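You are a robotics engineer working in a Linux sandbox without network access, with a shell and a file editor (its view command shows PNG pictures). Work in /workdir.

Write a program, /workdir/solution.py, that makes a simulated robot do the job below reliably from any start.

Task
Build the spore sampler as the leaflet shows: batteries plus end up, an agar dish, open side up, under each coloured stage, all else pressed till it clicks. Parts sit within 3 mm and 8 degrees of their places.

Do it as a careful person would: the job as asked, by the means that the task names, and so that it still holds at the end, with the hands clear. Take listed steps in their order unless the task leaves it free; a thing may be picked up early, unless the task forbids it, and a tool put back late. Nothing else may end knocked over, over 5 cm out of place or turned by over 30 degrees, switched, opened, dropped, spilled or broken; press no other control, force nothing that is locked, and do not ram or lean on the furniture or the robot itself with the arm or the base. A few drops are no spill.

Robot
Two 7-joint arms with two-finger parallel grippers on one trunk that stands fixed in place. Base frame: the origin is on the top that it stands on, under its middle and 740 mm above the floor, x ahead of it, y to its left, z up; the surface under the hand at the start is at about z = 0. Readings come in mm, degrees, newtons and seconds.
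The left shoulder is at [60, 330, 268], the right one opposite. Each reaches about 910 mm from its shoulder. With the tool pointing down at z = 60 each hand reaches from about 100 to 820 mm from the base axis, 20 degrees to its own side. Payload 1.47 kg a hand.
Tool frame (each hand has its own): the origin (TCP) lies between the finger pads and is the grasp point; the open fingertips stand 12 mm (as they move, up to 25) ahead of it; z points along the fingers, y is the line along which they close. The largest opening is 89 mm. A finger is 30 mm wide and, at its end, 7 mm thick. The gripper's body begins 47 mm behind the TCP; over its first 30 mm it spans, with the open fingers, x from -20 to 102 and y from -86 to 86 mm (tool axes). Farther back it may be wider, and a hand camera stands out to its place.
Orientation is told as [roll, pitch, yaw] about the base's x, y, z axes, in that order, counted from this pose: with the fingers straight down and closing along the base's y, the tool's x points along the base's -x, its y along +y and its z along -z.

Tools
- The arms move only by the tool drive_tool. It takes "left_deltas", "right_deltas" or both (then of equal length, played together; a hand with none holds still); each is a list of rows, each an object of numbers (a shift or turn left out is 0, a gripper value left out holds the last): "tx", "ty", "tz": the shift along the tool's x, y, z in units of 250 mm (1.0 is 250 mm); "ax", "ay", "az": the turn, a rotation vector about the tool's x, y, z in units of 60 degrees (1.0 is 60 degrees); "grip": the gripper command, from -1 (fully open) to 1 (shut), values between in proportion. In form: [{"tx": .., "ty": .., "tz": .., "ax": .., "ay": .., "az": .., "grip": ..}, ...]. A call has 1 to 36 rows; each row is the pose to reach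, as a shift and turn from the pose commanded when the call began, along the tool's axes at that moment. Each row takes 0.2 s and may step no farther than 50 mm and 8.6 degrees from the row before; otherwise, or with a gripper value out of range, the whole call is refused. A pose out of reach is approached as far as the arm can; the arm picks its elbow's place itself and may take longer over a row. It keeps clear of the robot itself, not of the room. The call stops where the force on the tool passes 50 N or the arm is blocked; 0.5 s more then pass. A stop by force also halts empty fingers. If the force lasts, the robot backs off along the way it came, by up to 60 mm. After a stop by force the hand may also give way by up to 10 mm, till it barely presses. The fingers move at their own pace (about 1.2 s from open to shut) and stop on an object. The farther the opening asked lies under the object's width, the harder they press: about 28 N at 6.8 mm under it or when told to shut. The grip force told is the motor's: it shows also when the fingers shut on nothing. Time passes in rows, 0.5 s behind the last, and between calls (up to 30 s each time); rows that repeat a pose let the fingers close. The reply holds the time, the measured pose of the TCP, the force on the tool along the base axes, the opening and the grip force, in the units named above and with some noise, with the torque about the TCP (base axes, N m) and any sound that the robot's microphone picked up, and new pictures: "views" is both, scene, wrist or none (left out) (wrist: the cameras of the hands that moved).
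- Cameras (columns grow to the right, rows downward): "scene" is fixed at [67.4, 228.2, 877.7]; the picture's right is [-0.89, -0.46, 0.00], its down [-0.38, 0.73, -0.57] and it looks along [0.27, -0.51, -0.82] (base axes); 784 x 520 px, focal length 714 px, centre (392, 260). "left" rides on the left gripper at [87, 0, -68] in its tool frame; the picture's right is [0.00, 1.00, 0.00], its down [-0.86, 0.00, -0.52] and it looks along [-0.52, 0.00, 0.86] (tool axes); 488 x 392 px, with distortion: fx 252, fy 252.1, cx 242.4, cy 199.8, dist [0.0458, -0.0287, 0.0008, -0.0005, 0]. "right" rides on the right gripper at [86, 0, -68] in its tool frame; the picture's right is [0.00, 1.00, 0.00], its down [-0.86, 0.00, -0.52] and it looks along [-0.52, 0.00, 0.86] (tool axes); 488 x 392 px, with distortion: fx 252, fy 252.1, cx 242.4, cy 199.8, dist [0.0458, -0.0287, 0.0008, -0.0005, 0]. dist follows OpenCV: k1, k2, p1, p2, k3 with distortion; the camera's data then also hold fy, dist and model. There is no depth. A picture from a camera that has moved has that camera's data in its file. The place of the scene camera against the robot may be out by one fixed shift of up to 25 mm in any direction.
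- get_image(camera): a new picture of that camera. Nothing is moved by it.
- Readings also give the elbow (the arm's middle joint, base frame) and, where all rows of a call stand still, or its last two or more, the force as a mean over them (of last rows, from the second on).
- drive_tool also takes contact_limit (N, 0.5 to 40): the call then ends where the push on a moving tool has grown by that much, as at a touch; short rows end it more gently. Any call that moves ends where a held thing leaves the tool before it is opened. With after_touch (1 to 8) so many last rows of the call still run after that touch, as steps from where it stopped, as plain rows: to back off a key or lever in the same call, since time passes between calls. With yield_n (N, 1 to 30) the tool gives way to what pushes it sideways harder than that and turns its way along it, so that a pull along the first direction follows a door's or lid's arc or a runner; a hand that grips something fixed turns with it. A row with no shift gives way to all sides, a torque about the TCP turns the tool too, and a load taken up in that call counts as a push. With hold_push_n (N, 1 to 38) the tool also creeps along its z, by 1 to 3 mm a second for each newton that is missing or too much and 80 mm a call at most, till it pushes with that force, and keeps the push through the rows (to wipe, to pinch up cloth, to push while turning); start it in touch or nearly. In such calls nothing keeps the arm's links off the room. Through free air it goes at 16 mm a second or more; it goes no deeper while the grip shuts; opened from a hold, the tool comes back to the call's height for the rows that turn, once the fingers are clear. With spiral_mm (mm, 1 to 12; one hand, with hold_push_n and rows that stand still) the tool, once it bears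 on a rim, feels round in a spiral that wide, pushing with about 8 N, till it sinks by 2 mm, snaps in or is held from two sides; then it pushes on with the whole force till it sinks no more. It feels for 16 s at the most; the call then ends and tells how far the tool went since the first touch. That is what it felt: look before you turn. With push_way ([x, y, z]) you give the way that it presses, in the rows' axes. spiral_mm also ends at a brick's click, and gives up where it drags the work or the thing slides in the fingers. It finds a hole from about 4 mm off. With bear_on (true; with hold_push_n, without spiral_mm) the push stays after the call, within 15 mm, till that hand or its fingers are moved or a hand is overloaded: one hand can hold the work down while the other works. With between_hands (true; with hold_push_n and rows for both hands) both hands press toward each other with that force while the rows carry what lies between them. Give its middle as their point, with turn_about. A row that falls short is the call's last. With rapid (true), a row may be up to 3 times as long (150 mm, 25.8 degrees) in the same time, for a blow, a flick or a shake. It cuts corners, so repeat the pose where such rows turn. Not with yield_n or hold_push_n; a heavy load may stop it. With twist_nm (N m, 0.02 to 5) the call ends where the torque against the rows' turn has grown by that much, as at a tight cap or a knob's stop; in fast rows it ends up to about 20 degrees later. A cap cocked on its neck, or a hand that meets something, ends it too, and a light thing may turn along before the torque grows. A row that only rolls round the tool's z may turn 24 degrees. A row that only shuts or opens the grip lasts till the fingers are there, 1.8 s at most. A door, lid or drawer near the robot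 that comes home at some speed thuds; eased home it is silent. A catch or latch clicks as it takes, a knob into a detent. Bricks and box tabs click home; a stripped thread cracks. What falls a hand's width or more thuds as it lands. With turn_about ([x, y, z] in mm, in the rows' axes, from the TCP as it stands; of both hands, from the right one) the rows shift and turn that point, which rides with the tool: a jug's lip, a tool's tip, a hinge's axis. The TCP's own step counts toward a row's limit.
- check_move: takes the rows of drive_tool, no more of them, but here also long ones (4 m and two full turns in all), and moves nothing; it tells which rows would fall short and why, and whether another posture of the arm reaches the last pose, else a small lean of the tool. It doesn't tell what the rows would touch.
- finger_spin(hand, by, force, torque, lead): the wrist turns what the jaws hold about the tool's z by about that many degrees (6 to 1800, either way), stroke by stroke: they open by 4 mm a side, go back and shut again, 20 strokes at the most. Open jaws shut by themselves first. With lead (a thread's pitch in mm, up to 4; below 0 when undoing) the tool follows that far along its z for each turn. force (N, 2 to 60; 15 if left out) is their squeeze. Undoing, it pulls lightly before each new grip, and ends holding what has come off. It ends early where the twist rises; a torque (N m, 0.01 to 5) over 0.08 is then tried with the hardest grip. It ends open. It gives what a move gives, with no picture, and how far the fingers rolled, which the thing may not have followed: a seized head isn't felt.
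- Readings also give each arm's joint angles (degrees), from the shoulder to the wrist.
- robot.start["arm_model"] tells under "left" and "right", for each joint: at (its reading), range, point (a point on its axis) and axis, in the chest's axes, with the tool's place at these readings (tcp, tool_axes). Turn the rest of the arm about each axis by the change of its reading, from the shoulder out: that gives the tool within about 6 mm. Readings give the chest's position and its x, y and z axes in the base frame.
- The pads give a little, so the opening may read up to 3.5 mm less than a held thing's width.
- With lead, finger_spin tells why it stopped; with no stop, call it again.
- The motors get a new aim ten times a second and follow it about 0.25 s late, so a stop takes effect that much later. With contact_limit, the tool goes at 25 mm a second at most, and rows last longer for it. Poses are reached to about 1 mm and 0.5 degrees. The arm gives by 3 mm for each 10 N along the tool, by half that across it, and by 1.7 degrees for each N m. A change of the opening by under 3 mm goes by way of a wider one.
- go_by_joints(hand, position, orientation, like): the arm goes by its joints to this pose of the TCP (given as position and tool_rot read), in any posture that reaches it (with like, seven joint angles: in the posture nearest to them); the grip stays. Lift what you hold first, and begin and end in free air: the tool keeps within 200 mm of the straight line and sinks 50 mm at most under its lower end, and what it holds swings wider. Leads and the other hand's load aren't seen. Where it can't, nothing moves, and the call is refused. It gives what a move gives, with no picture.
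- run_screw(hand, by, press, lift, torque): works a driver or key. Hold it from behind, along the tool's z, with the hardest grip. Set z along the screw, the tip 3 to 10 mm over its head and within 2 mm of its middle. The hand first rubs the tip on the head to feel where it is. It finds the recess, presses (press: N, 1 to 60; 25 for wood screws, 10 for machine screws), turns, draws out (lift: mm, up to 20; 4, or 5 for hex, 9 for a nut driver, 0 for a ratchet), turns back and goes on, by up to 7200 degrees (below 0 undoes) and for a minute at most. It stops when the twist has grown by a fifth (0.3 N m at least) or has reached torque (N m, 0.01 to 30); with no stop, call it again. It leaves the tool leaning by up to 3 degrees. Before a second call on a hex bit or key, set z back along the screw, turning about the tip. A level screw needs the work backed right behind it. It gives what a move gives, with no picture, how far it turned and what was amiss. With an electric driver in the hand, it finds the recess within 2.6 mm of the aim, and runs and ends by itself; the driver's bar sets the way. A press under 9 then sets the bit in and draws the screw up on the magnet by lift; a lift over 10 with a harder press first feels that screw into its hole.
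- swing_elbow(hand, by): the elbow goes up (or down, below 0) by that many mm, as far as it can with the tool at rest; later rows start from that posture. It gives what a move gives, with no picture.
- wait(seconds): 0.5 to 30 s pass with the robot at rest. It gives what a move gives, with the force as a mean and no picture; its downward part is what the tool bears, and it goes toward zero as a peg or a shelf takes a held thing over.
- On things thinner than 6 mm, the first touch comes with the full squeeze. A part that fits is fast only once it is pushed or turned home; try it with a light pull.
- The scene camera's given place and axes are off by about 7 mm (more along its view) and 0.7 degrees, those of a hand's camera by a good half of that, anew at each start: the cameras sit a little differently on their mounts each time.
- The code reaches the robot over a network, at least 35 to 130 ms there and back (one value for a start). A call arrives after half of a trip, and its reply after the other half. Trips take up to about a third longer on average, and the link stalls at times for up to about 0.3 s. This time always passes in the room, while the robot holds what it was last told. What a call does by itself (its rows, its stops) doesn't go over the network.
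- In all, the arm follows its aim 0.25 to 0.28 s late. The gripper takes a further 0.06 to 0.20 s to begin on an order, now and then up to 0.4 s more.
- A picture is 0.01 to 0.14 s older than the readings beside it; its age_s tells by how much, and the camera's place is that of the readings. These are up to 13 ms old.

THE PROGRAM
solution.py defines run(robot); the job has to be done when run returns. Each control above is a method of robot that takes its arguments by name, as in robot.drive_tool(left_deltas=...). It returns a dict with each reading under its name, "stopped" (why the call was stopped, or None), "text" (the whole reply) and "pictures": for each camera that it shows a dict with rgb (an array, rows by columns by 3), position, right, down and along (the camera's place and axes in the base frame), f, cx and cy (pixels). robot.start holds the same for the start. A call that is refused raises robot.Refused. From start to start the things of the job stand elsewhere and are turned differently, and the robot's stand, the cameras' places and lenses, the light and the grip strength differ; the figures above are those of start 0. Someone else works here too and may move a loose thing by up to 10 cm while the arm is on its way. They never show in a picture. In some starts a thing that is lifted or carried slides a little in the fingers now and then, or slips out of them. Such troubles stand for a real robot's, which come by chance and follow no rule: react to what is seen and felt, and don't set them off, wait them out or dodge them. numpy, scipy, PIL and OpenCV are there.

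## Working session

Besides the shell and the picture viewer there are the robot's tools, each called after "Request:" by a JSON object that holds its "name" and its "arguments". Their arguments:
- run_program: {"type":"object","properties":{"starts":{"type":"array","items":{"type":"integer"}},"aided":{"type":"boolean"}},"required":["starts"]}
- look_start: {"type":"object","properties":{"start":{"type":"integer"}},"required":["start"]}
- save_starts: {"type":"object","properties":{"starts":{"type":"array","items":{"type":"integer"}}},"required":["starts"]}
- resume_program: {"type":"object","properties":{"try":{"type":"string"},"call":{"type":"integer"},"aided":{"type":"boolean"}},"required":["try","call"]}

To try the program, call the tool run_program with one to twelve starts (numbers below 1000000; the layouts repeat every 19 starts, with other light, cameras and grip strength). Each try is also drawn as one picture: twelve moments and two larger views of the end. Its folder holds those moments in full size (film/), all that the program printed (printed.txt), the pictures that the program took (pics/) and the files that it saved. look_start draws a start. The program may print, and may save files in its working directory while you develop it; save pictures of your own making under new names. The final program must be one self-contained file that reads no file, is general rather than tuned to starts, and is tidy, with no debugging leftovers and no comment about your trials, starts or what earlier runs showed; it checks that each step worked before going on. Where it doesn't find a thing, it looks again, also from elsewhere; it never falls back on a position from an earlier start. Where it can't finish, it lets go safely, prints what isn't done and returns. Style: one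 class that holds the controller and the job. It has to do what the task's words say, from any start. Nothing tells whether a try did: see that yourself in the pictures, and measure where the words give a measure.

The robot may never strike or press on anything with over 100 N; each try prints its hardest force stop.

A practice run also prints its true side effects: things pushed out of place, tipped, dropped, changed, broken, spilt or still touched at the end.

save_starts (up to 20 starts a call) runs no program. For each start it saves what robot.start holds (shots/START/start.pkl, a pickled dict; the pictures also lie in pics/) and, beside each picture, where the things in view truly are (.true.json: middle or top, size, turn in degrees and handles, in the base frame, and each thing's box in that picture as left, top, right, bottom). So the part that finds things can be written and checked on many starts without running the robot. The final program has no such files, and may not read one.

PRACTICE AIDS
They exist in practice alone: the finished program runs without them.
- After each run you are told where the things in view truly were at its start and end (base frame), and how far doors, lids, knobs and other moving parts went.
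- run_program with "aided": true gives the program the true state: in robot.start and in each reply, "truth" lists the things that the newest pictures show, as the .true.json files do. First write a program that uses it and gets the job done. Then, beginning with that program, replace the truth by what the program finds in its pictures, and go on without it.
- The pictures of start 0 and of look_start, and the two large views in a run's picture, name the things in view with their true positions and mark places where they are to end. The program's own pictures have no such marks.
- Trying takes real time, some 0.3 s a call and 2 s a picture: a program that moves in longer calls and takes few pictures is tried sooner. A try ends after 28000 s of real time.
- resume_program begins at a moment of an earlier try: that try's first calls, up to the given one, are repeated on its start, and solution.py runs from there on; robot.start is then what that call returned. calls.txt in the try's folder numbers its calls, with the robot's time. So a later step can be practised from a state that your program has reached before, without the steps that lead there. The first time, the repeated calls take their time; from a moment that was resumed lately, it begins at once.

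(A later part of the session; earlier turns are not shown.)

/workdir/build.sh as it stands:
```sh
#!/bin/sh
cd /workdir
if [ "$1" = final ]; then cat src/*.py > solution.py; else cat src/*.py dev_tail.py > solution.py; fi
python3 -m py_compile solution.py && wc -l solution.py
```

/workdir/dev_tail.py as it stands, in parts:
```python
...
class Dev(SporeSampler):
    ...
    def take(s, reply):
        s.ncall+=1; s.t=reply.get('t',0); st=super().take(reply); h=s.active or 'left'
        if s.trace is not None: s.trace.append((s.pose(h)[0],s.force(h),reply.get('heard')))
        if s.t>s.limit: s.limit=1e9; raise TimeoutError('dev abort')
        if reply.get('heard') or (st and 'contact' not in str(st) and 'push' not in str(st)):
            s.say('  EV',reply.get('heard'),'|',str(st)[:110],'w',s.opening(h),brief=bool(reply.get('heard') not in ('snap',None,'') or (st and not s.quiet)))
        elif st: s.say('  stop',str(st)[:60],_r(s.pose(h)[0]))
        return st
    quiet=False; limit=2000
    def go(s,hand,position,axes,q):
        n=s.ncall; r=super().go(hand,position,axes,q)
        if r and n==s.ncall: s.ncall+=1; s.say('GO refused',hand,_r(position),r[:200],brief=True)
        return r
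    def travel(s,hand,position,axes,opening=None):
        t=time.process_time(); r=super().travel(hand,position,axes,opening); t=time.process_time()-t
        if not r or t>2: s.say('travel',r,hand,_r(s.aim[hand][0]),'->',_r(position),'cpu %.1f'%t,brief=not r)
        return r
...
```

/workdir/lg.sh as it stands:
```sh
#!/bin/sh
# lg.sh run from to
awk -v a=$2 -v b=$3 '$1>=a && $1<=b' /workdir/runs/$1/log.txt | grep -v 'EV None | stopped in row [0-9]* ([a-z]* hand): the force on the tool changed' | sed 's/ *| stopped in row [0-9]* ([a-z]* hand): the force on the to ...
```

View /workdir/tmp/v2.png

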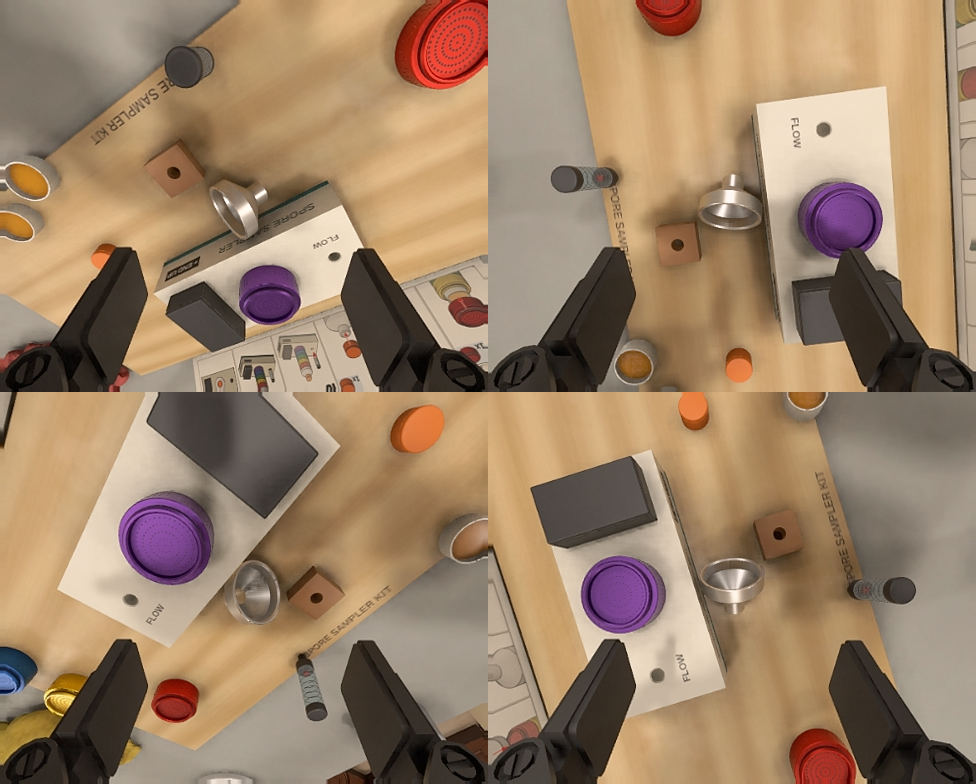

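Request:
{"name": "run_program", "arguments": {"starts": [119,120,121,122,123,124,125,126,127,128,129,130]}}

```text
start 119: the program ran to its end; ended at 906 s after 1711 calls; force stops 0; side effects: none; picture: runs/043_start119/film.png
truly, at the start (base frame, mm): sampler base middle [394.0, -87.0, 35.0], turned -166.0 degrees; agar dish middle [328.0, 25.0, 17.0], turned -32.0 degrees; agar dish middle [374.0, -238.0, 17.0], turned -36.0 degrees; agar dish middle [385.0, -307.0, 17.0], turned 129.0 degrees; agar dish middle [302.0, -363.0, 12.0], turned -171.0 degrees; agar dish middle [173.0, -257.0, 12.0], turned 146.0 degrees; sampler battery middle [313.0, -251.0, 34.0], turned 178.0 degrees; sampler battery middle [571.0, -301.0, 13.0], turned -99.0 degrees; purple jet stage middle [417.0, 81.0, 23.0], turned 40.0 degrees; blue jet stage middle [505.0, 246.0, 23.0], turned 85.0 degrees; green jet stage middle [483.0, 165.0, 23.0], turned -90.0 degrees; yellow jet stage middle [383.0, 174.0, 23.0], turned -33.0 degrees; red jet stage middle [178.0, 55.0, 20.0], turned -159.0 degrees; inlet cone middle [218.0, 156.0, 29.0], turned -109.0 degrees; dust cap middle [215.0, -186.0, 17.0], turned 45.0 degrees; flow meter middle [307.0, 96.0, 47.0], turned -144.0 degrees
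truly, at the end (base frame, mm): sampler base middle [394.0, -87.0, 35.0], turned -166.0 degrees; agar dish middle [302.0, -363.0, 12.0], turned -171.0 degrees; agar dish middle [173.0, -256.0, 12.0], turned 145.0 degrees; purple jet stage middle [399.0, -86.0, 69.0], turned 54.0 degrees; blue jet stage middle [399.0, -86.0, 91.0], turned 40.0 degrees; green jet stage middle [399.0, -86.0, 113.0], turned -107.0 degrees; yellow jet stage middle [383.0, 174.0, 23.0], turned -33.0 degrees; dust cap middle [215.0, -186.0, 17.0], turned 45.0 degrees; flow meter middle [307.0, 96.0, 47.0], turned -143.0 degrees; battery cover middle [330.0, -103.0, 66.0], turned -166.0 degrees; spore sampler parts board middle [358.0, -30.0, 13.0], turned -90.0 degrees; red long-sleeved top middle [450.0, -448.0, 28.0]
Not fitted: agar dish, yellow stage, agar dish, red stage, inlet cone, dust cap, flow meter

start 120: the program ran to its end; ended at 865 s after 654 calls; force stops 0; side effects: none; picture: runs/043_start120/film.png
truly, at the start (base frame, mm): sampler base middle [393.0, -130.0, 35.0], turned -90.0 degrees; agar dish middle [296.0, -406.0, 17.0], turned -113.0 degrees; agar dish middle [418.0, -413.0, 17.0], turned -26.0 degrees; agar dish middle [485.0, -182.0, 17.0], turned -149.0 degrees; agar dish middle [225.0, -342.0, 17.0], turned 172.0 degrees; agar dish middle [123.0, -79.0, 8.0], turned -96.0 degrees; sampler battery middle [303.0, -139.0, 34.0], turned 102.0 degrees; sampler battery middle [258.0, 6.0, 34.0], turned 144.0 degrees; purple jet stage middle [280.0, -202.0, 23.0], turned 75.0 degrees; blue jet stage middle [536.0, 156.0, 21.0], turned -172.0 degrees; green jet stage middle [487.0, 28.0, 23.0], turned -176.0 degrees; yellow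 jet stage middle [197.0, 117.0, 23.0], turned -97.0 degrees; red jet stage middle [366.0, 26.0, 23.0], turned -27.0 degrees; inlet cone middle [165.0, -210.0, 25.0], turned 104.0 degrees; dust cap middle [381.0, 94.0, 17.0], turned 164.0 degrees; flow meter middle [304.0, -298.0, 47.0], turned 136.0 degrees
truly, at the end (base frame, mm): sampler base middle [393.0, -130.0, 35.0], turned -90.0 degrees; purple jet stage middle [393.0, -125.0, 69.0], turned 89.0 degrees; blue jet stage middle [393.0, -125.0, 91.0], turned 140.0 degrees; green jet stage middle [393.0, -125.0, 113.0], turned 170.0 degrees; yellow jet stage middle [393.0, -125.0, 135.0], turned -144.0 degrees; red jet stage middle [393.0, -125.0, 157.0], turned -41.0 degrees; inlet cone middle [393.0, -125.0, 186.0], turned 155.0 degrees; dust cap middle [393.0, -125.0, 203.0], turned 151.0 degrees; flow meter middle [393.0, -56.0, 80.0], turned 15.0 degrees; battery cover middle [393.0, -196.0, 66.0], turned -90.0 degrees
The spore sampler is built.

start 121: the program ran to its end; ended at 857 s after 709 calls; force stops 0; side effects: none; picture: runs/043_start121/film.png
truly, at the start (base frame, mm): sampler base middle [393.0, 120.0, 35.0], turned -90.0 degrees; agar dish middle [576.0, -167.0, 8.0], turned -117.0 degrees; agar dish middle [481.0, -142.0, 17.0], turned -78.0 degrees; agar dish middle [289.0, -307.0, 8.0], turned 122.0 degrees; sampler battery middle [408.0, -42.0, 34.0], turned 159.0 degrees; sampler battery middle [413.0, -166.0, 34.0], turned 67.0 degrees; purple jet stage middle [226.0, 365.0, 23.0], turned 11.0 degrees; blue jet stage middle [492.0, 403.0, 23.0], turned 22.0 degrees; green jet stage middle [483.0, 315.0, 23.0], turned -90.0 degrees; yellow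 jet stage middle [381.0, 361.0, 23.0], turned 109.0 degrees; red jet stage middle [303.0, 355.0, 23.0], turned -90.0 degrees; inlet cone middle [269.0, 192.0, 29.0], turned 89.0 degrees; dust cap middle [353.0, 283.0, 17.0], turned -67.0 degrees; flow meter middle [306.0, 65.0, 47.0], turned 140.0 degrees; yellow t-shirt middle [356.0, 545.0, 29.0]; folded teal t-shirt middle [577.0, 558.0, 31.0], turned 91.0 degrees
truly, at the end (base frame, mm): sampler base middle [393.0, 120.0, 35.0], turned -90.0 degrees; purple jet stage middle [393.0, 125.0, 69.0], turned -22.0 degrees; blue jet stage middle [393.0, 125.0, 91.0], turned -23.0 degrees; green jet stage middle [393.0, 125.0, 113.0], turned -121.0 degrees; yellow jet stage middle [393.0, 125.0, 135.0], turned 79.0 degrees; red jet stage middle [393.0, 125.0, 157.0], turned -121.0 degrees; inlet cone middle [393.0, 125.0, 186.0], turned 72.0 degrees; dust cap middle [392.0, 125.0, 203.0], turned -85.0 degrees; flow meter middle [393.0, 194.0, 80.0], turned 92.0 degrees; battery cover middle [393.0, 54.0, 66.0], turned 91.0 degrees
The spore sampler is built.

start 122: the program ran to its end; ended at 798 s after 668 calls; force stops 0; side effects: none; picture: runs/043_start122/film.png
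truly, at the start (base frame, mm): sampler base middle [393.0, -280.0, 35.0], turned -90.0 degrees; agar dish middle [486.0, -278.0, 17.0], turned 42.0 degrees; agar dish middle [478.0, -352.0, 17.0], turned 170.0 degrees; agar dish middle [202.0, -336.0, 17.0], turned 163.0 degrees; agar dish middle [292.0, -393.0, 17.0], turned -113.0 degrees; agar dish middle [180.0, -222.0, 14.0], turned -97.0 degrees; sampler battery middle [111.0, -453.0, 25.0], turned -163.0 degrees; sampler battery middle [413.0, -544.0, 34.0], turned -106.0 degrees; purple jet stage middle [403.0, -97.0, 23.0], turned 9.0 degrees; blue jet stage middle [588.0, -15.0, 14.0], turned 164.0 degrees; green jet stage middle [432.0, -11.0, 23.0], turned -89.0 degrees; yellow jet stage middle [233.0, -38.0, 23.0], turned 33.0 degrees; red jet stage middle [319.0, -70.0, 23.0], turned -5.0 degrees; inlet cone middle [196.0, -133.0, 29.0], turned -65.0 degrees; dust cap middle [300.0, -167.0, 17.0], turned 8.0 degrees; flow meter middle [309.0, -251.0, 47.0], turned 140.0 degrees
truly, at the end (base frame, mm): sampler base middle [393.0, -280.0, 35.0], turned -90.0 degrees; agar dish middle [393.0, -274.0, 151.0], turned -52.0 degrees; purple jet stage middle [393.0, -275.0, 69.0], turned 10.0 degrees; blue jet stage middle [393.0, -275.0, 91.0], turned 148.0 degrees; green jet stage middle [393.0, -275.0, 113.0], turned -118.0 degrees; yellow jet stage middle [393.0, -275.0, 135.0], turned -11.0 degrees; red jet stage middle [393.0, -275.0, 157.0], turned -35.0 degrees; inlet cone middle [393.0, -275.0, 186.0], turned -111.0 degrees; dust cap middle [393.0, -275.0, 202.0], turned -17.0 degrees; flow meter middle [393.0, -206.0, 80.0], turned 170.0 degrees; battery cover middle [393.0, -346.0, 66.0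], turned -90.0 degrees
The spore sampler is built.

start 123: the program ran to its end; ended at 791 s after 660 calls; force stops 0; side effects: none; picture: runs/043_start123/film.png
truly, at the start (base frame, mm): sampler base middle [365.0, -103.0, 35.0], turned 88.0 degrees; agar dish middle [301.0, -247.0, 17.0], turned 31.0 degrees; agar dish middle [471.0, -104.0, 17.0], turned 161.0 degrees; agar dish middle [235.0, -232.0, 17.0], turned 105.0 degrees; agar dish middle [451.0, -316.0, 17.0], turned 95.0 degrees; agar dish middle [148.0, -247.0, 8.0], turned -127.0 degrees; sampler battery middle [398.0, -266.0, 34.0], turned -70.0 degrees; sampler battery middle [104.0, -111.0, 25.0], turned -163.0 degrees; purple jet stage middle [470.0, 8.0, 23.0], turned 107.0 degrees; blue jet stage middle [468.0, 205.0, 23.0], turned -90.0 degrees; green jet stage middle [176.0, 140.0, 20.0], turned 174.0 degrees; yellow jet stage middle [388.0, 195.0, 23.0], turned -73.0 degrees; red jet stage middle [303.0, 155.0, 23.0], turned -90.0 degrees; inlet cone middle [316.0, 62.0, 29.0], turned -10.0 degrees; dust cap middle [219.0, -93.0, 17.0], turned -3.0 degrees; flow meter middle [454.0, 84.0, 47.0], turned 147.0 degrees
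truly, at the end (base frame, mm): sampler base middle [365.0, -103.0, 35.0], turned 88.0 degrees; purple jet stage middle [365.0, -108.0, 69.0], turned 106.0 degrees; blue jet stage middle [365.0, -108.0, 91.0], turned -121.0 degrees; green jet stage middle [365.0, -108.0, 113.0], turned 118.0 degrees; yellow jet stage middle [365.0, -108.0, 135.0], turned -87.0 degrees; red jet stage middle [365.0, -108.0, 157.0], turned -106.0 degrees; inlet cone middle [365.0, -108.0, 186.0], turned -11.0 degrees; dust cap middle [364.0, -108.0, 203.0], turned 9.0 degrees; flow meter middle [363.0, -177.0, 80.0], turned 57.0 degrees; battery cover middle [367.0, -37.0, 66.0], turned 88.0 degrees
The spore sampler is built.

start 124: the program ran to its end; ended at 774 s after 637 calls; force stops 0; side effects: none; picture: runs/043_start124/film.png
truly, at the start (base frame, mm): sampler base middle [393.0, -180.0, 35.0], turned -90.0 degrees; agar dish middle [344.0, -550.0, 8.0], turned -88.0 degrees; agar dish middle [459.0, -366.0, 17.0], turned -94.0 degrees; agar dish middle [225.0, -376.0, 17.0], turned -141.0 degrees; agar dish middle [492.0, -272.0, 17.0], turned 163.0 degrees; sampler battery middle [281.0, -315.0, 34.0], turned -178.0 degrees; sampler battery middle [394.0, -460.0, 34.0], turned 18.0 degrees; purple jet stage middle [397.0, -12.0, 23.0], turned -126.0 degrees; blue jet stage middle [468.0, 105.0, 23.0], turned -90.0 degrees; green jet stage middle [260.0, -114.0, 23.0], turned 112.0 degrees; yellow jet stage middle [378.0, 105.0, 23.0], turned -90.0 degrees; red jet stage middle [158.0, -160.0, 14.0], turned -67.0 degrees; inlet cone middle [175.0, 45.0, 26.0], turned -131.0 degrees; dust cap middle [191.0, -230.0, 17.0], turned 69.0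 degrees; flow meter middle [155.0, -27.0, 38.0], turned -58.0 degrees; battery cover middle [373.0, -374.0, 20.0], turned 65.0 degrees
truly, at the end (base frame, mm): sampler base middle [393.0, -180.0, 35.0], turned -90.0 degrees; purple jet stage middle [393.0, -175.0, 69.0], turned -141.0 degrees; blue jet stage middle [393.0, -175.0, 91.0], turned -123.0 degrees; green jet stage middle [393.0, -175.0, 113.0], turned 127.0 degrees; yellow jet stage middle [393.0, -175.0, 135.0], turned -120.0 degrees; red jet stage middle [393.0, -175.0, 157.0], turned -37.0 degrees; inlet cone middle [393.0, -175.0, 186.0], turned -88.0 degrees; dust cap middle [393.0, -175.0, 203.0], turned 86.0 degrees; flow meter middle [393.0, -106.0, 80.0], turned -149.0 degrees; battery cover middle [393.0, -246.0, 66.0], turned 90.0 degrees
The spore sampler is built.

start 125: the program ran to its end; ended at 935 s after 705 calls; force stops 0; side effects: none; picture: runs/043_start125/film.png
truly, at the start (base frame, mm): sampler base middle [393.0, -80.0, 35.0], turned -90.0 degrees; agar dish middle [491.0, -165.0, 17.0], turned 43.0 degrees; agar dish middle [195.0, -208.0, 17.0], turned -54.0 degrees; agar dish middle [387.0, -335.0, 17.0], turned -43.0 degrees; agar dish middle [173.0, -281.0, 12.0], turned -45.0 degrees; agar dish middle [297.0, -98.0, 17.0], turned -71.0 degrees; sampler battery middle [148.0, -43.0, 25.0], turned -125.0 degrees; sampler battery middle [572.0, -340.0, 25.0], turned -10.0 degrees; purple jet stage middle [378.0, 81.0, 23.0], turned -49.0 degrees; blue jet stage middle [468.0, 205.0, 23.0], turned -90.0 degrees; green jet stage middle [544.0, 182.0, 19.0], turned -101.0 degrees; yellow jet stage middle [390.0, 201.0, 23.0], turned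 23.0 degrees; red jet stage middle [283.0, 129.0, 23.0], turned -13.0 degrees; inlet cone middle [179.0, 164.0, 27.0], turned -62.0 degrees; dust cap middle [299.0, -225.0, 17.0], turned 144.0 degrees; flow meter middle [203.0, -19.0, 47.0], turned -10.0 degrees
truly, at the end (base frame, mm): sampler base middle [393.0, -80.0, 35.0], turned -90.0 degrees; purple jet stage middle [393.0, -75.0, 69.0], turned -64.0 degrees; blue jet stage middle [393.0, -75.0, 91.0], turned -106.0 degrees; green jet stage middle [393.0, -75.0, 113.0], turned -131.0 degrees; yellow jet stage middle [393.0, -75.0, 135.0], turned 8.0 degrees; red jet stage middle [393.0, -75.0, 157.0], turned -28.0 degrees; inlet cone middle [393.0, -75.0, 186.0], turned -118.0 degrees; dust cap middle [393.0, -75.0, 202.0], turned 158.0 degrees; flow meter middle [393.0, -6.0, 80.0], turned 169.0 degrees; battery cover middle [393.0, -146.0, 66.0], turned -90.0 degrees
The spore sampler is built.

start 126: the program ran to its end; ended at 872 s after 502 calls; force stops 0; side effects: none; picture: runs/043_start126/film.png
truly, at the start (base frame, mm): sampler base middle [393.0, -280.0, 35.0], turned -90.0 degrees; agar dish middle [535.0, -551.0, 14.0], turned 82.0 degrees; agar dish middle [53.0, -545.0, 8.0], turned -87.0 degrees; agar dish middle [314.0, -304.0, 17.0], turned -50.0 degrees; agar dish middle [162.0, -641.0, 8.0], turned 113.0 degrees; agar dish middle [449.0, -473.0, 17.0], turned -150.0 degrees; sampler battery middle [228.0, -487.0, 34.0], turned 37.0 degrees; sampler battery middle [193.0, -334.0, 34.0], turned -17.0 degrees; purple jet stage middle [213.0, -22.0, 23.0], turned 125.0 degrees; blue jet stage middle [502.0, 4.0, 23.0], turned -123.0 degrees;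 green jet stage middle [483.0, -85.0, 23.0], turned -90.0 degrees; yellow jet stage middle [408.0, 0.0, 23.0], turned 180.0 degrees; red jet stage middle [380.0, -103.0, 23.0], turned -137.0 degrees; inlet cone middle [227.0, -129.0, 29.0], turned -135.0 degrees; dust cap middle [326.0, -494.0, 17.0], turned 72.0 degrees; flow meter middle [153.0, -224.0, 38.0], turned -172.0 degrees
truly, at the end (base frame, mm): sampler base middle [393.0, -280.0, 35.0], turned -90.0 degrees; agar dish middle [535.0, -551.0, 14.0], turned 81.0 degrees; agar dish middle [53.0, -545.0, 8.0], turned -87.0 degrees; agar dish middle [162.0, -641.0, 8.0], turned 113.0 degrees; agar dish middle [393.0, -275.0, 85.0], turned -116.0 degrees; purple jet stage middle [393.0, -275.0, 69.0], turned 155.0 degrees; blue jet stage middle [510.0, 34.0, 20.0], turned -110.0 degrees; green jet stage middle [483.0, -85.0, 23.0], turned -90.0 degrees; yellow jet stage middle [408.0, 0.0, 23.0], turned 180.0 degrees; red jet stage middle [380.0, -103.0, 23.0], turned -137.0 degrees; inlet cone middle [227.0, -129.0, 29.0], turned -135.0 degrees; dust cap middle [326.0, -494.0, 17.0], turned 72.0 degrees; flow meter middle [153.0, -224.0, 38.0], turned -172.0 degrees; battery cover middle [393.0, -346.0, 66.0], turned -90.0 degrees
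Not fitted: blue stage, agar dish, green stage, agar dish, yellow stage, agar dish, red stage, inlet cone, dust cap, flow meter

start 127: the program ran to its end; ended at 1039 s after 786 calls; force stops 0; side effects: none; picture: runs/043_start127/film.png
truly, at the start (base frame, mm): sampler base middle [451.0, -35.0, 35.0], turned -100.0 degrees; agar dish middle [337.0, -116.0, 17.0], turned -177.0 degrees; agar dish middle [126.0, -115.0, 8.0], turned 4.0 degrees; agar dish middle [177.0, -265.0, 13.0], turned -176.0 degrees; agar dish middle [348.0, -247.0, 17.0], turned 64.0 degrees; agar dish middle [595.0, -374.0, 8.0], turned 80.0 degrees; sampler battery middle [150.0, 52.0, 13.0], turned 89.0 degrees; purple jet stage middle [256.0, -21.0, 23.0], turned 32.0 degrees; blue jet stage middle [536.0, 195.0, 21.0], turned -176.0 degrees; green jet stage middle [483.0, 115.0, 23.0], turned -90.0 degrees; yellow jet stage middle [378.0, 205.0, 23.0], turned -90.0 degrees; red jet stage middle [284.0, 164.0, 23.0], turned 31.0 degrees; inlet cone middle [311.0, 71.0, 29.0], turned -67.0 degrees; dust cap middle [217.0, -95.0, 17.0], turned 13.0 degrees; flow meter middle [332.0, -61.0, 47.0], turned 117.0 degrees; battery cover middle [228.0, -384.0, 20.0], turned 2.0 degrees
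truly, at the end (base frame, mm): sampler base middle [451.0, -35.0, 35.0], turned -100.0 degrees; purple jet stage middle [452.0, -30.0, 69.0], turned 7.0 degrees; blue jet stage middle [452.0, -30.0, 91.0], turned 159.0 degrees; green jet stage middle [452.0, -30.0, 113.0], turned -100.0 degrees; yellow jet stage middle [452.0, -30.0, 135.0], turned -116.0 degrees; red jet stage middle [452.0, -30.0, 157.0], turned 5.0 degrees; inlet cone middle [452.0, -30.0, 186.0], turned -90.0 degrees; dust cap middle [452.0, -30.0, 203.0], turned 43.0 degrees; flow meter middle [464.0, 38.0, 80.0], turned -44.0 degrees; battery cover middle [440.0, -100.0, 66.0], turned 80.0 degrees
The spore sampler is built.

start 128: the program ran to its end; ended at 856 s after 686 calls; force stops 0; side effects: none; picture: runs/043_start128/film.png
truly, at the start (base frame, mm): sampler base middle [393.0, -80.0, 35.0], turned -90.0 degrees; agar dish middle [252.0, -234.0, 17.0], turned -7.0 degrees; agar dish middle [542.0, -366.0, 13.0], turned -13.0 degrees; agar dish middle [411.0, -296.0, 17.0], turned -18.0 degrees; agar dish middle [297.0, -107.0, 17.0], turned -9.0 degrees; agar dish middle [155.0, -185.0, 8.0], turned -132.0 degrees; sampler battery middle [295.0, -167.0, 34.0], turned 6.0 degrees; sampler battery middle [328.0, -364.0, 34.0], turned -17.0 degrees; purple jet stage middle [303.0, 79.0, 23.0], turned -122.0 degrees; blue jet stage middle [468.0, 205.0, 23.0], turned -90.0 degrees; green jet stage middle [483.0, 115.0, 23.0], turned -90.0 degrees; yellow jet stage middle [211.0, 171.0, 23.0], turned 5.0 degrees; red jet stage middle [292.0, 168.0, 23.0], turned -123.0 degrees; inlet cone middle [203.0, -101.0, 29.0], turned 74.0 degrees; dust cap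 middle [179.0, 30.0, 13.0], turned -96.0 degrees; flow meter middle [246.0, -164.0, 47.0], turned 12.0 degrees
truly, at the end (base frame, mm): sampler base middle [393.0, -80.0, 35.0], turned -90.0 degrees; purple jet stage middle [393.0, -75.0, 69.0], turned -153.0 degrees; blue jet stage middle [393.0, -75.0, 91.0], turned -121.0 degrees; green jet stage middle [393.0, -75.0, 113.0], turned -104.0 degrees; yellow jet stage middle [393.0, -75.0, 135.0], turned -24.0 degrees; red jet stage middle [393.0, -75.0, 157.0], turned -154.0 degrees; inlet cone middle [393.0, -75.0, 186.0], turned 92.0 degrees; dust cap middle [393.0, -75.0, 202.0], turned -33.0 degrees; flow meter middle [393.0, -6.0, 80.0], turned -108.0 degrees; battery cover middle [393.0, -146.0, 66.0], turned -90.0 degrees
The spore sampler is built.

start 129: the program ran to its end; ended at 807 s after 648 calls; force stops 0; side effects: none; picture: runs/043_start129/film.png
truly, at the start (base frame, mm): sampler base middle [393.0, -130.0, 35.0], turned -90.0 degrees; agar dish middle [494.0, -144.0, 17.0], turned 69.0 degrees; agar dish middle [456.0, -292.0, 17.0], turned 159.0 degrees; agar dish middle [260.0, -371.0, 17.0], turned 74.0 degrees; agar dish middle [200.0, -301.0, 17.0], turned 122.0 degrees; agar dish middle [378.0, -334.0, 17.0], turned 167.0 degrees; sampler battery middle [227.0, -97.0, 34.0], turned 51.0 degrees; sampler battery middle [302.0, -73.0, 34.0], turned -121.0 degrees; purple jet stage middle [380.0, 48.0, 23.0], turned 115.0 degrees; blue jet stage middle [480.0, 89.0, 23.0], turned -61.0 degrees; green jet stage middle [271.0, 151.0, 23.0], turned 57.0 degrees; yellow jet stage middle [380.0, 136.0, 23.0], turned -120.0 degrees; red jet stage middle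 [175.0, 11.0, 20.0], turned -81.0 degrees; inlet cone middle [167.0, -173.0, 25.0], turned -5.0 degrees; dust cap middle [228.0, -188.0, 17.0], turned -95.0 degrees; flow meter middle [271.0, -179.0, 47.0], turned -94.0 degrees
truly, at the end (base frame, mm): sampler base middle [393.0, -130.0, 35.0], turned -90.0 degrees; purple jet stage middle [393.0, -125.0, 69.0], turned 101.0 degrees; blue jet stage middle [393.0, -125.0, 91.0], turned -77.0 degrees; green jet stage middle [393.0, -125.0, 113.0], turned 26.0 degrees; yellow jet stage middle [393.0, -125.0, 135.0], turned -149.0 degrees; red jet stage middle [393.0, -125.0, 157.0], turned -39.0 degrees; inlet cone middle [393.0, -125.0, 186.0], turned 35.0 degrees; dust cap middle [393.0, -125.0, 203.0], turned -82.0 degrees; flow meter middle [393.0, -56.0, 80.0], turned -93.0 degrees; battery cover middle [393.0, -196.0, 66.0], turned 90.0 degrees
The spore sampler is built.

start 130: the program ran to its end; ended at 891 s after 698 calls; force stops 0; side effects: none; picture: runs/043_start130/film.png
truly, at the start (base frame, mm): sampler base middle [394.0, -218.0, 35.0], turned 80.0 degrees; agar dish middle [437.0, -7.0, 17.0], turned -92.0 degrees; agar dish middle [567.0, -297.0, 8.0], turned -78.0 degrees; agar dish middle [236.0, -441.0, 8.0], turned -80.0 degrees; agar dish middle [151.0, -212.0, 17.0], turned 7.0 degrees; agar dish middle [265.0, -191.0, 17.0], turned -25.0 degrees; sampler battery middle [447.0, 97.0, 34.0], turned -24.0 degrees; sampler battery middle [256.0, 91.0, 34.0], turned -43.0 degrees; purple jet stage middle [345.0, 101.0, 23.0], turned 84.0 degrees; blue jet stage middle [418.0, 255.0, 23.0], turned -90.0 degrees; green jet stage middle [433.0, 165.0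, 23.0], turned -90.0 degrees; yellow jet stage middle [328.0, 255.0, 23.0], turned -90.0 degrees; red jet stage middle [233.0, 229.0, 23.0], turned 57.0 degrees; inlet cone middle [125.0, 183.0, 26.0], turned 108.0 degrees; dust cap middle [159.0, 110.0, 17.0], turned -67.0 degrees; flow meter middle [236.0, -364.0, 38.0], turned 104.0 degrees
truly, at the end (base frame, mm): sampler base middle [394.0, -218.0, 35.0], turned 80.0 degrees; agar dish middle [393.0, -224.0, 129.0], turned 27.0 degrees; purple jet stage middle [393.0, -223.0, 69.0], turned 62.0 degrees; blue jet stage middle [393.0, -223.0, 91.0], turned -149.0 degrees; green jet stage middle [393.0, -223.0, 113.0], turned -131.0 degrees; yellow jet stage middle [393.0, -223.0, 135.0], turned -135.0 degrees; red jet stage middle [393.0, -223.0, 157.0], turned 4.0 degrees; inlet cone middle [393.0, -223.0, 186.0], turned 18.0 degrees; dust cap middle [393.0, -223.0, 202.0], turned -121.0 degrees; flow meter middle [382.0, -291.0, 80.0], turned 50.0 degrees; battery cover middle [405.0, -153.0, 66.0], turned 80.0 degrees
The spore sampler is built.
```

```bash
cd /workdir && sed -n '380,470p' runs/043_start119/calls.txt | cut -c1-170 | awk 'NR%2==0' | head -30; echo ...; tail -5 runs/043_start119/calls.txt | cut -c1-260; cut -d' ' -f2-4 runs/043_start119/calls.txt | head -3; grep -c -i refus runs/043_start119/calls.txt; echo; tail -8 runs/043_start126/calls.txt | cut -c1-200
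```

```text
381 521.9 s go_by_joints
383 524.4 s drive_tool
385 526.0 s get_image
387 530.9 s drive_tool
389 532.1 s drive_tool
391 533.0 s drive_tool
393 536.0 s drive_tool
395 538.8 s wait
397 540.2 s drive_tool
399 543.8 s go_by_joints
401 547.3 s drive_tool
403 549.7 s drive_tool
405 550.6 s drive_tool
407 552.1 s drive_tool
409 554.5 s go_by_joints
411 556.5 s drive_tool
413 559.0 s drive_tool
415 562.0 s wait
417 563.5 s go_by_joints
419 565.1 s go_by_joints
421 566.6 s go_by_joints
423 568.2 s go_by_joints
425 571.4 s go_by_joints
427 573.2 s get_image
429 576.4 s get_image
431 580.9 s get_image
433 582.3 s get_image
435 590.4 s go_by_joints
437 596.8 s go_by_joints
439 598.4 s get_image
...
456 733.1 s go_by_joints
457 789.7 s go_by_joints
458 848.0 s go_by_joints
459 890.4 s go_by_joints
460 905.8 s go_by_joints
1.0 s drive_tool
1.8 s drive_tool
4.3 s go_by_joints
0

495 847.2 s go_by_joints
496 847.2 s get_image
497 855.4 s go_by_joints
498 855.4 s get_image
499 857.4 s go_by_joints
500 857.4 s get_image
501 865.0 s go_by_joints
502 871.5 s go_by_joints
```

View /workdir/runs/043_start119/film.png

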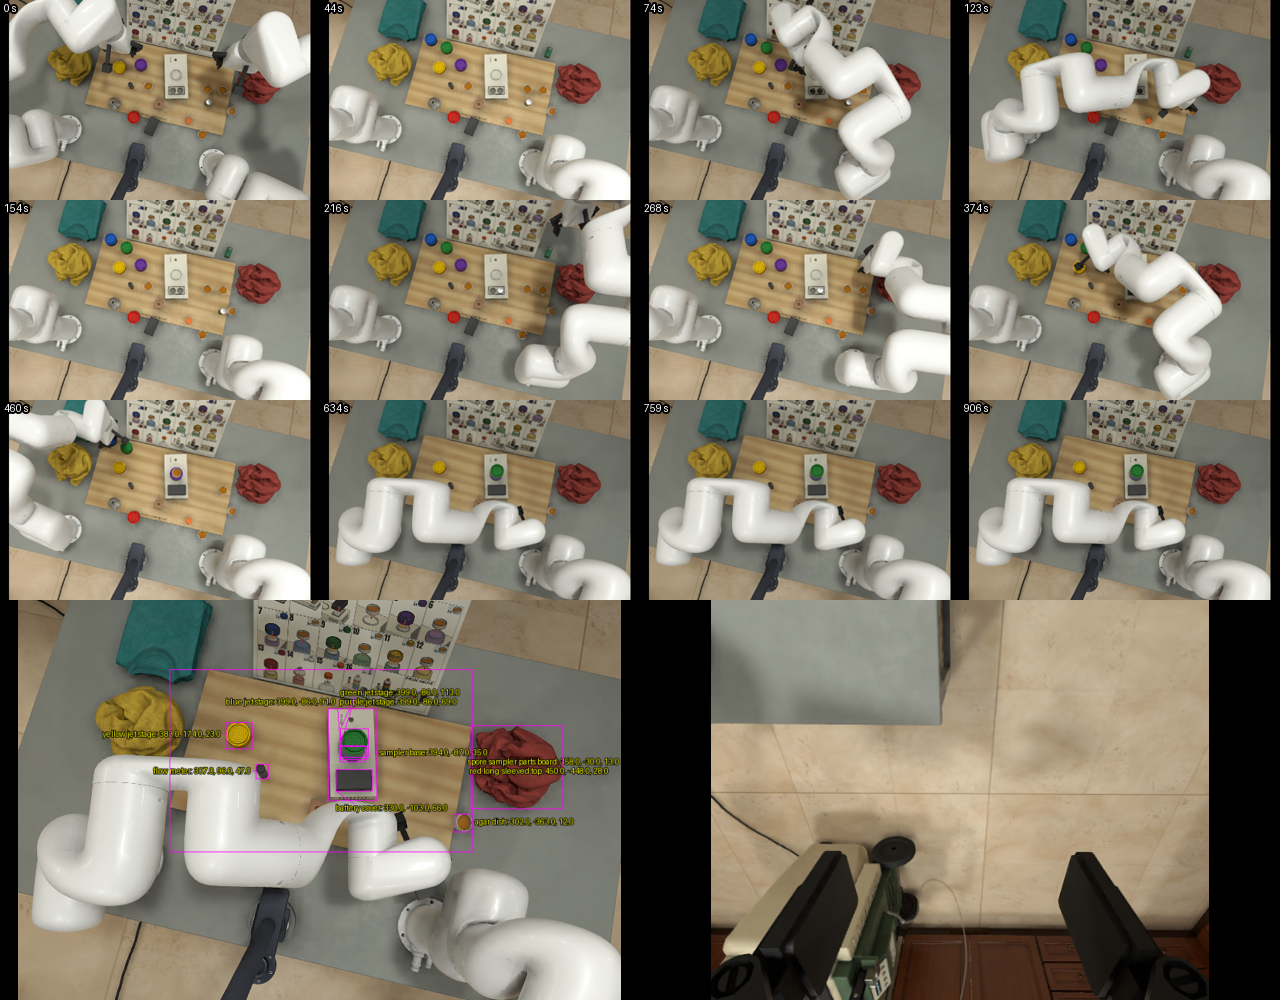

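```bash
cd /workdir && cp -r src tmp/src_v10 && sed -i 's/quiet=False; limit=2000/quiet=False; limit=760/' dev_tail.py && ./build.sh && sed -i 's/quiet=False; limit=760/quiet=False; limit=2000/' dev_tail.py
```

```text
1833 solution.py
```

Request:
{"name": "run_program", "arguments": {"starts": [119,126], "aided": true}}

```text
start 119: the program ran to its end; ended at 761 s after 570 calls; force stops 0; side effects: none; picture: runs/044_start119/film.png
truly, at the start (base frame, mm): sampler base middle [394.0, -87.0, 35.0], turned -166.0 degrees; agar dish middle [328.0, 25.0, 17.0], turned -32.0 degrees; agar dish middle [374.0, -238.0, 17.0], turned -36.0 degrees; agar dish middle [385.0, -307.0, 17.0], turned 129.0 degrees; agar dish middle [302.0, -363.0, 12.0], turned -171.0 degrees; agar dish middle [173.0, -257.0, 12.0], turned 146.0 degrees; sampler battery middle [313.0, -251.0, 34.0], turned 178.0 degrees; sampler battery middle [571.0, -301.0, 13.0], turned -99.0 degrees; purple jet stage middle [417.0, 81.0, 23.0], turned 40.0 degrees; blue jet stage middle [505.0, 246.0, 23.0], turned 85.0 degrees; green jet stage middle [483.0, 165.0, 23.0], turned -90.0 degrees; yellow jet stage middle [383.0, 174.0, 23.0], turned -33.0 degrees; red jet stage middle [178.0, 55.0, 20.0], turned -159.0 degrees; inlet cone middle [218.0, 156.0, 29.0], turned -109.0 degrees; dust cap middle [215.0, -186.0, 17.0], turned 45.0 degrees; flow meter middle [307.0, 96.0, 47.0], turned -144.0 degrees
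truly, at the end (base frame, mm): sampler base middle [394.0, -87.0, 35.0], turned -166.0 degrees; agar dish middle [302.0, -364.0, 12.0], turned -171.0 degrees; purple jet stage middle [399.0, -86.0, 69.0], turned 72.0 degrees; blue jet stage middle [399.0, -86.0, 91.0], turned 40.0 degrees; green jet stage middle [399.0, -86.0, 113.0], turned -105.0 degrees; yellow jet stage middle [399.0, -86.0, 136.0], turned -65.0 degrees; red jet stage middle [178.0, 55.0, 20.0], turned -160.0 degrees; inlet cone middle [218.0, 156.0, 29.0], turned -109.0 degrees; dust cap middle [215.0, -186.0, 17.0], turned 45.0 degrees; flow meter middle [307.0, 96.0, 47.0], turned -144.0 degrees; battery cover middle [330.0, -103.0, 66.0], turned -166.0 degrees; spore sampler parts board middle [358.0, -30.0, 13.0], turned -90.0 degrees; spore sampler leaflet middle [629.0, -30.0, 133.0], turned -90.0 degrees; red long-sleeved top middle [450.0, -448.0, 28.0]
88 154s seek [570.6, -301.8, 12.0] {'battery': 1}
99 172s   found [32, 35] battery [546.1, -297.8, 12.7] tilt 92.0 like 0.57 match 0.75 ERR[-0.3, -0.5, -1.1] tilt90 cpu 1
99 172s plan battery [546.1, -297.8, 12.7] tilt 92 right cost 13.8 lean 90/2 w 50 open 62 seat False cpu 1.0
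127 208s plan battery [452.0, -300.1, 21.9] tilt 90 right cost 21.0 lean 45/45 w 26 open 38 seat False cpu 0.5
132 214s seek [476.9, -300.1, 21.9] {'battery': 1}
143 227s   found [42, 45] battery [451.8, -311.8, 21.7] ti
t 761 calls 570 pics 123 cpu 37 net 4 pops 0

start 126: the program ran to its end; ended at 738 s after 617 calls; force stops 0; side effects: none; picture: runs/044_start126/film.png
truly, at the start (base frame, mm): sampler base middle [393.0, -280.0, 35.0], turned -90.0 degrees; agar dish middle [535.0, -551.0, 14.0], turned 82.0 degrees; agar dish middle [53.0, -545.0, 8.0], turned -87.0 degrees; agar dish middle [314.0, -304.0, 17.0], turned -50.0 degrees; agar dish middle [162.0, -641.0, 8.0], turned 113.0 degrees; agar dish middle [449.0, -473.0, 17.0], turned -150.0 degrees; sampler battery middle [228.0, -487.0, 34.0], turned 37.0 degrees; sampler battery middle [193.0, -334.0, 34.0], turned -17.0 degrees; purple jet stage middle [213.0, -22.0, 23.0], turned 125.0 degrees; blue jet stage middle [502.0, 4.0, 23.0], turned -123.0 degrees; green jet stage middle [483.0, -85.0, 23.0], turned -90.0 degrees; yellow jet stage middle [408.0, 0.0, 23.0], turned 180.0 degrees; red jet stage middle [380.0, -103.0, 23.0], turned -137.0 degrees; inlet cone middle [227.0, -129.0, 29.0], turned -135.0 degrees; dust cap middle [326.0, -494.0, 17.0], turned 72.0 degrees; flow meter middle [153.0, -224.0, 38.0], turned -172.0 degrees
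truly, at the end (base frame, mm): sampler base middle [393.0, -280.0, 35.0], turned -90.0 degrees; purple jet stage middle [393.0, -275.0, 69.0], turned 155.0 degrees; blue jet stage middle [393.0, -275.0, 91.0], turned -153.0 degrees; green jet stage middle [393.0, -275.0, 113.0], turned -106.0 degrees; yellow jet stage middle [393.0, -275.0, 135.0], turned 151.0 degrees; red jet stage middle [393.0, -275.0, 157.0], turned -166.0 degrees; inlet cone middle [393.0, -275.0, 186.0], turned -178.0 degrees; dust cap middle [393.0, -275.0, 203.0], turned 114.0 degrees; flow meter middle [393.0, -206.0, 80.0], turned -128.0 degrees; battery cover middle [393.0, -346.0, 66.0], turned -90.0 degrees
The spore sampler is built.
617 738s END t 738 net 9 pops 0
279 381s seek [535.1, -550.9, 13.9] {'dish': 1}
289 393s   found [64, 67] agar dish [532.3, -550.7, 7.0] tilt 23.1 like 0.76 match 0.75 ERR[0.3, 0.3, -0.1] tilt23 cpu 0
617 738s END t 738 net 9 pops 0
t 738 calls 617 pics 116 cpu 32 net 9 pops 0
```

```bash
cd /workdir && cat mkres.py; sed -n '432,461p' runs/043_start119/calls.txt | tr '\n' ';'; echo; ls runs/043_start119/pics | tail -6; ls runs/043_start119/pics | wc -l; cat runs/043_start119/pics/$(ls runs/043_start119/pics | grep json | tail -1) | head -c 600; echo; ./lg.sh 044_start119 470 545 | grep -v press | head -30
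```

```text
"""mkres.py RUN n tail.py : build a solution.py that starts from the state of picture n"""
import pickle,sys,base64,zlib,glob
run,n,tail=sys.argv[1],int(sys.argv[2]),sys.argv[3]
D=pickle.load(open('runs/%s/meta.pkl'%run,'rb')); m=D['meta'][n]
def plain(x):
    import numpy as np
    if isinstance(x,np.ndarray): return ('nd',x.tolist())
    if isinstance(x,np.generic): return x.item()
    if isinstance(x,dict): return {k:plain(v) for k,v in x.items()}
    if isinstance(x,list): return [plain(v) for v in x]
    return x
st={k:m[k] for k in ('held','mount','parts','base','board','fixtures','cloths')}; st['hand']=m['view']['hand']; st['tool']=list(m['view']['tool']); st['arm_model']=D['start']['arm_model']
src=''.join(open(f).read() for f in sorted(glob.glob('src/*.py')))+open('dev_tail.py').read()
src+='\nSTATE=%r\n'%plain(st)+'''
def unplain(x):
    if isinstance(x,tuple) and x and x[0]=='nd': return np.array(x[1])
    if isinstance(x,dict): return {k:unplain(v) for k,v in x.items()}
    if isinstance(x,list): return [unplain(v) for v in x]
    return x
def restored(cls,robot):
    st=unplain(STATE); robot.start.setdefault('arm_model',st['arm_model']); s=cls(robot)
    byname={x.name:x for x in list(SHAPES.values())+[BASE,BOARD]}; un=lambda d: d and Record(**dict(d,shape=byname[d['shape']]))
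    s.mount=st['mount']; s.parts=[un(p) for p in st['parts']]; s.base=un(st['base']); s.board=un(st['board']); s.fixtures=st['fixtures']; s.cloths=st['cloths']
    s.active=h=st['hand']; p,R=st['tool']; t=un(st['held']); s.limit=1e9
    if t: s.held[h]=changed(t,place=(t.place-p)@R,axes=R.T@t.axes)
    return s
def run(robot):
    s=restored(Exp,robot)
    try: s.build()
    except BaseException: s.say(traceback.format_exc()[-900:],brief=True); print(s.brief[-1])
    open('log.txt','w').write('\\n'.join(s.lines)+'\\n')
    pickle.dump(dict(meta=s.meta,start={k:v for k,v in robot.start.items() if k!='pictures'}),open('meta.pkl','wb'))
'''+open(tail).read()
open('solution.py','w').write(src); compile(src,'s','exec'); print('call',m['call'])
432 582.3 s go_by_joints;433 582.3 s get_image;434 586.8 s go_by_joints;435 590.4 s go_by_joints;436 594.0 s go_by_joints;437 596.8 s go_by_joints;438 598.4 s drive_tool;439 598.4 s get_image;440 599.4 s drive_tool;441 599.5 s get_image;442 600.3 s drive_tool;443 601.1 s drive_tool;444 601.9 s drive_tool;445 603.4 s drive_tool;446 605.1 s drive_tool;447 606.4 s wait;448 606.4 s get_image;449 608.6 s drive_tool;450 620.9 s drive_tool;451 622.8 s drive_tool;452 624.6 s drive_tool;453 646.0 s go_by_joints;454 685.6 s drive_tool;455 702.5 s go_by_joints;456 733.1 s go_by_joints;457 789.7 s go_by_joints;458 848.0 s go_by_joints;459 890.4 s go_by_joints;460 905.8 s go_by_joints;
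483_left.json
483_left.png
485_left.json
485_left.png
493_left.json
493_left.png
210
{"position": [239.8, -205.6, 98.2], "right": [0.506, -0.8561, 0.1054], "down": [-0.7339, -0.3632, 0.574], "along": [-0.4531, -0.3677, -0.8121], "f": 252.0, "cx": 242.4, "cy": 199.8, "fy": 252.1, "dist": [0.0458, -0.0287, 0.0008, -0.0005, 0], "model": "radial", "age_s": 0.022}
470 609s found [99 102] agar dish [172.3 -257.7 4.3] tilt 10.7 like 0.79 match 0.80 ERR[-1.1 -0.4 -0.4] tilt16 cpu 0
470 609s seek done {}
470 609s plan agar dish [172.3 -257.7 4.3] tilt 11 left cost 13.3 lean 15/9 w 39 open 51 seat True cpu 0.6
476 624s sight v103 agar dish [172.3 -257.4 4.3] tilt 10.7 like 0.58 match 0.62 ERR[-1.1 -0.2 -0.4] tilt16 moved [-0.0 0.3 -0.0]
478 626s sight v104 agar dish [171.9 -258.0 4.3] tilt 10.7 like 0.44 match 0.41 ERR[-1.5 -0.8 -0.4] tilt16 moved [-0.4 -0.6 -0.0]
484 633s grip True w 39.0 at [166.3 -257.6 38.6]
485 633s gripped v105 agar dish [172.2 -258.6 4.4] tilt 10.7 like 0.44 match 0.41 ERR[-2.2 -0.5 -0.3] tilt16 change [-0.0 0.0 -0.0] appears [0.2 0.2 -0.3] 5.0 d
486 634s travel False left [166.3 -257.6 118.5] -> [398.8 -85.6 234.9] cpu 0.5
486 634s travel False left [166.3 -257.6 118.5] -> [399.2 -86.1 234.9] cpu 0.4
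486 634s travel False left [166.3 -257.6 118.5] -> [399.0 -86.6 234.9] cpu 0.4
486 634s travel False left [166.3 -257.6 118.5] -> [417.3 60.5 123.7] cpu 0.5
486 634s travel False left [166.3 -257.6 118.5] -> [357.6 30.2 123.7] cpu 0.5
486 634s travel False left [166.3 -257.6 118.5] -> [297.4 -239.6 123.7] cpu 0.4
486 634s travel False left [166.3 -257.6 118.5] -> [237.4 -119.5 123.7] cpu 0.4
486 634s travel False left [166.3 -257.6 118.5] -> [237.3 -269.5 123.7] cpu 0.5
486 634s travel False left [166.3 -257.6 118.5] -> [357.3 -239.5 123.7] cpu 0.4
486 634s travel False left [166.3 -257.6 118.5] -> [412.5 60.8 175.9] cpu 0.5
486 634s travel False left [166.3 -257.6 118.5] -> [352.5 30.8 175.9] cpu 0.5
486 634s travel False left [166.3 -257.6 118.5] -> [292.4 -239.2 175.9] cpu 0.5
486 634s travel False left [166.3 -257.6 118.5] -> [232.4 -119.1 175.9] cpu 0.4
486 634s travel False left [166.3 -257.6 118.5] -> [232.4 -269.1 175.9] cpu 0.5
486 634s travel False left [166.3 -257.6 118.5] -> [352.4 -239.2 175.9] cpu 0.5
489 649s seek [171.7 -258.9 11.7] {'dish': 1}
508 686s found [106 111] agar dish [175.0 -257.9 4.6] tilt 14.3 like 0.75 match 0.80 ERR[-0.8 0.1 -1.2] tilt17 cpu 0
508 686s seek done {}
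508 686s plan agar dish [175.0 -257.9 4.6] tilt 14 left cost 16.2 lean 30/18 w 39 open 51 seat True cpu 0.7
515 704s sight v112 agar dish [174.1 -258.0 4.6] tilt 14.3 like 0.63 match 0.84 ERR[-1.8 -0.0 -1.2] tilt17 moved [-1.0 -0.1 -0.0]
517 705s sight v113 agar dish [173.4 -258.5 4.6] tilt 14.3 like 0.53 match 0.58 ERR[-2.5 -0.5 -1.2] tilt17 moved [-0.7 -0.5 0.0]
523 712s grip True w 38.8 at [167.5 -258.5 38.2]
524 712s gripped v114 agar dish [173.8 -259.3 4.6] tilt 14.3 like 0.53 match 0.58 ERR[-2.1 -1.3 -1.2] tilt17 change [0.1 0.0 0.1] appears [0.8 0.1 -0.9] 3.2 deg
```

```bash
cd /workdir && sed -n '215,330p' runs/043_start126/calls.txt | sed 's/ s / /; s/go_by_joints/G/; s/drive_tool/D/; s/get_image/I/' | tr '\n' ';'; echo; ls runs/043_start126/pics | grep png | tr '\n' ' ' | sed 's/.png//g; s/_left/L/g; s/_right/R/g'
```

```text
215 307.1 I;216 310.5 D;217 310.5 I;218 311.3 D;219 312.4 D;220 314.2 D;221 315.4 D;222 316.5 D;223 317.7 D;224 319.0 D;225 320.4 D;226 321.9 wait;227 322.7 G;228 323.4 G;229 324.2 G;230 325.0 G;231 325.8 G;232 326.5 G;233 327.4 G;234 328.2 G;235 329.8 D;236 332.8 G;237 335.8 G;238 338.1 G;239 340.1 D;240 340.2 I;241 341.2 D;242 341.2 I;243 342.0 D;244 343.6 D;245 345.4 D;246 346.7 wait;247 346.7 I;248 348.5 D;249 350.0 G;250 351.1 D;251 352.0 D;252 353.0 G;253 355.0 D;254 355.0 I;255 356.4 G;256 356.4 I;257 360.3 G;258 360.4 I;259 362.6 G;260 362.6 I;261 366.7 G;262 368.1 D;263 368.1 I;264 369.1 D;265 369.1 I;266 369.9 D;267 370.7 D;268 371.4 D;269 373.0 D;270 374.9 D;271 376.1 wait;272 376.1 I;273 377.5 D;274 378.4 G;275 378.4 I;276 381.8 D;277 381.9 I;278 382.6 D;279 384.2 wait;280 384.9 G;281 385.7 G;282 386.5 G;283 387.2 G;284 388.4 D;285 389.9 D;286 389.9 I;287 392.0 G;288 393.2 D;289 393.3 I;290 394.3 D;291 394.3 I;292 395.1 D;293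 397.3 D;294 399.1 D;295 400.4 wait;296 400.5 I;297 402.6 D;298 403.7 D;299 406.6 G;300 408.5 D;301 408.6 I;302 410.8 G;303 410.9 I;304 414.8 G;305 414.8 I;306 416.2 G;307 416.3 I;308 423.1 D;309 426.1 G;310 429.2 G;311 429.2 I;312 430.4 G;313 430.5 I;314 437.5 G;315 437.5 I;316 444.8 G;317 444.9 I;318 446.9 G;319 447.0 I;320 448.4 G;321 448.4 I;322 454.5 G;323 461.0 G;324 463.0 D;325 463.0 I;326 470.0 G;327 470.1 I;328 471.6 G;329 471.6 I;330 473.7 G;
000L 000R 000_scene 007L 010L 012L 014L 017L 019L 022L 024L 029R 031R 034R 037R 039R 041R 044R 046R 048R 051R 053R 055R 063L 066L 068L 070L 073L 082R 084R 092R 096R 098R 106R 110R 112R 116R 119R 121R 123R 126R 128R 130R 132R 136R 138R 145R 149R 151R 159R 162R 164R 172R 175R 177R 205L 207L 212L 215L 218L 231L 235L 237L 244L 247L 250L 274R 276R 282R 289R 291R 293R 295R 299R 301R 308R 311R 313R 323R 326R 328R 333R 339R 341R 343R 345R 349R 352R 354R 356R 358R 360R 365L 367L 369L 371L 373L 375L 378L 380L 382L 384L 386L 388L 390L 393L 395L 397L 400R 402R 405R 407R 409R 411R 413R 415R 417R 419R 422R 424R 426R 428R 430R 432R 435L 438L 440L 442L 444L 446L 448L 450L 452L 454L 457L 459L 461L 463L 465L 467L 470R 472R 475R 477R 479R 481R 483R 485R 487R 489R 492R 494R 496R 498R 500R 502R 505L 508L 510L 512L 514L 516L 518L 520L 522L 524L 526L 528L 531L 533L 535L 537L 540R 542R 544R 546R 548R 551R 
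```

```bash
cd /workdir && cat > tmp/m.py <<'E'
import sys,cv2,glob,numpy as np
ims=[cv2.imread(glob.glob('/workdir/runs/%s/pics/%03d_*.png'%(sys.argv[1],int(n)))[0]) for n in sys.argv[2:]]
for im,n in zip(ims,sys.argv[2:]): cv2.putText(im,n,(5,20),0,0.7,(0,255,255),2)
while len(ims)%3: ims.append(ims[0]*0)
cv2.imwrite('/workdir/tmp/m.png',np.vstack([np.hstack(ims[i:i+3]) for i in range(0,len(ims),3)]))
E
python3 tmp/m.py 043_start126 333 339 341 343 345 349 352 354 356
```

```text
(no output)
```

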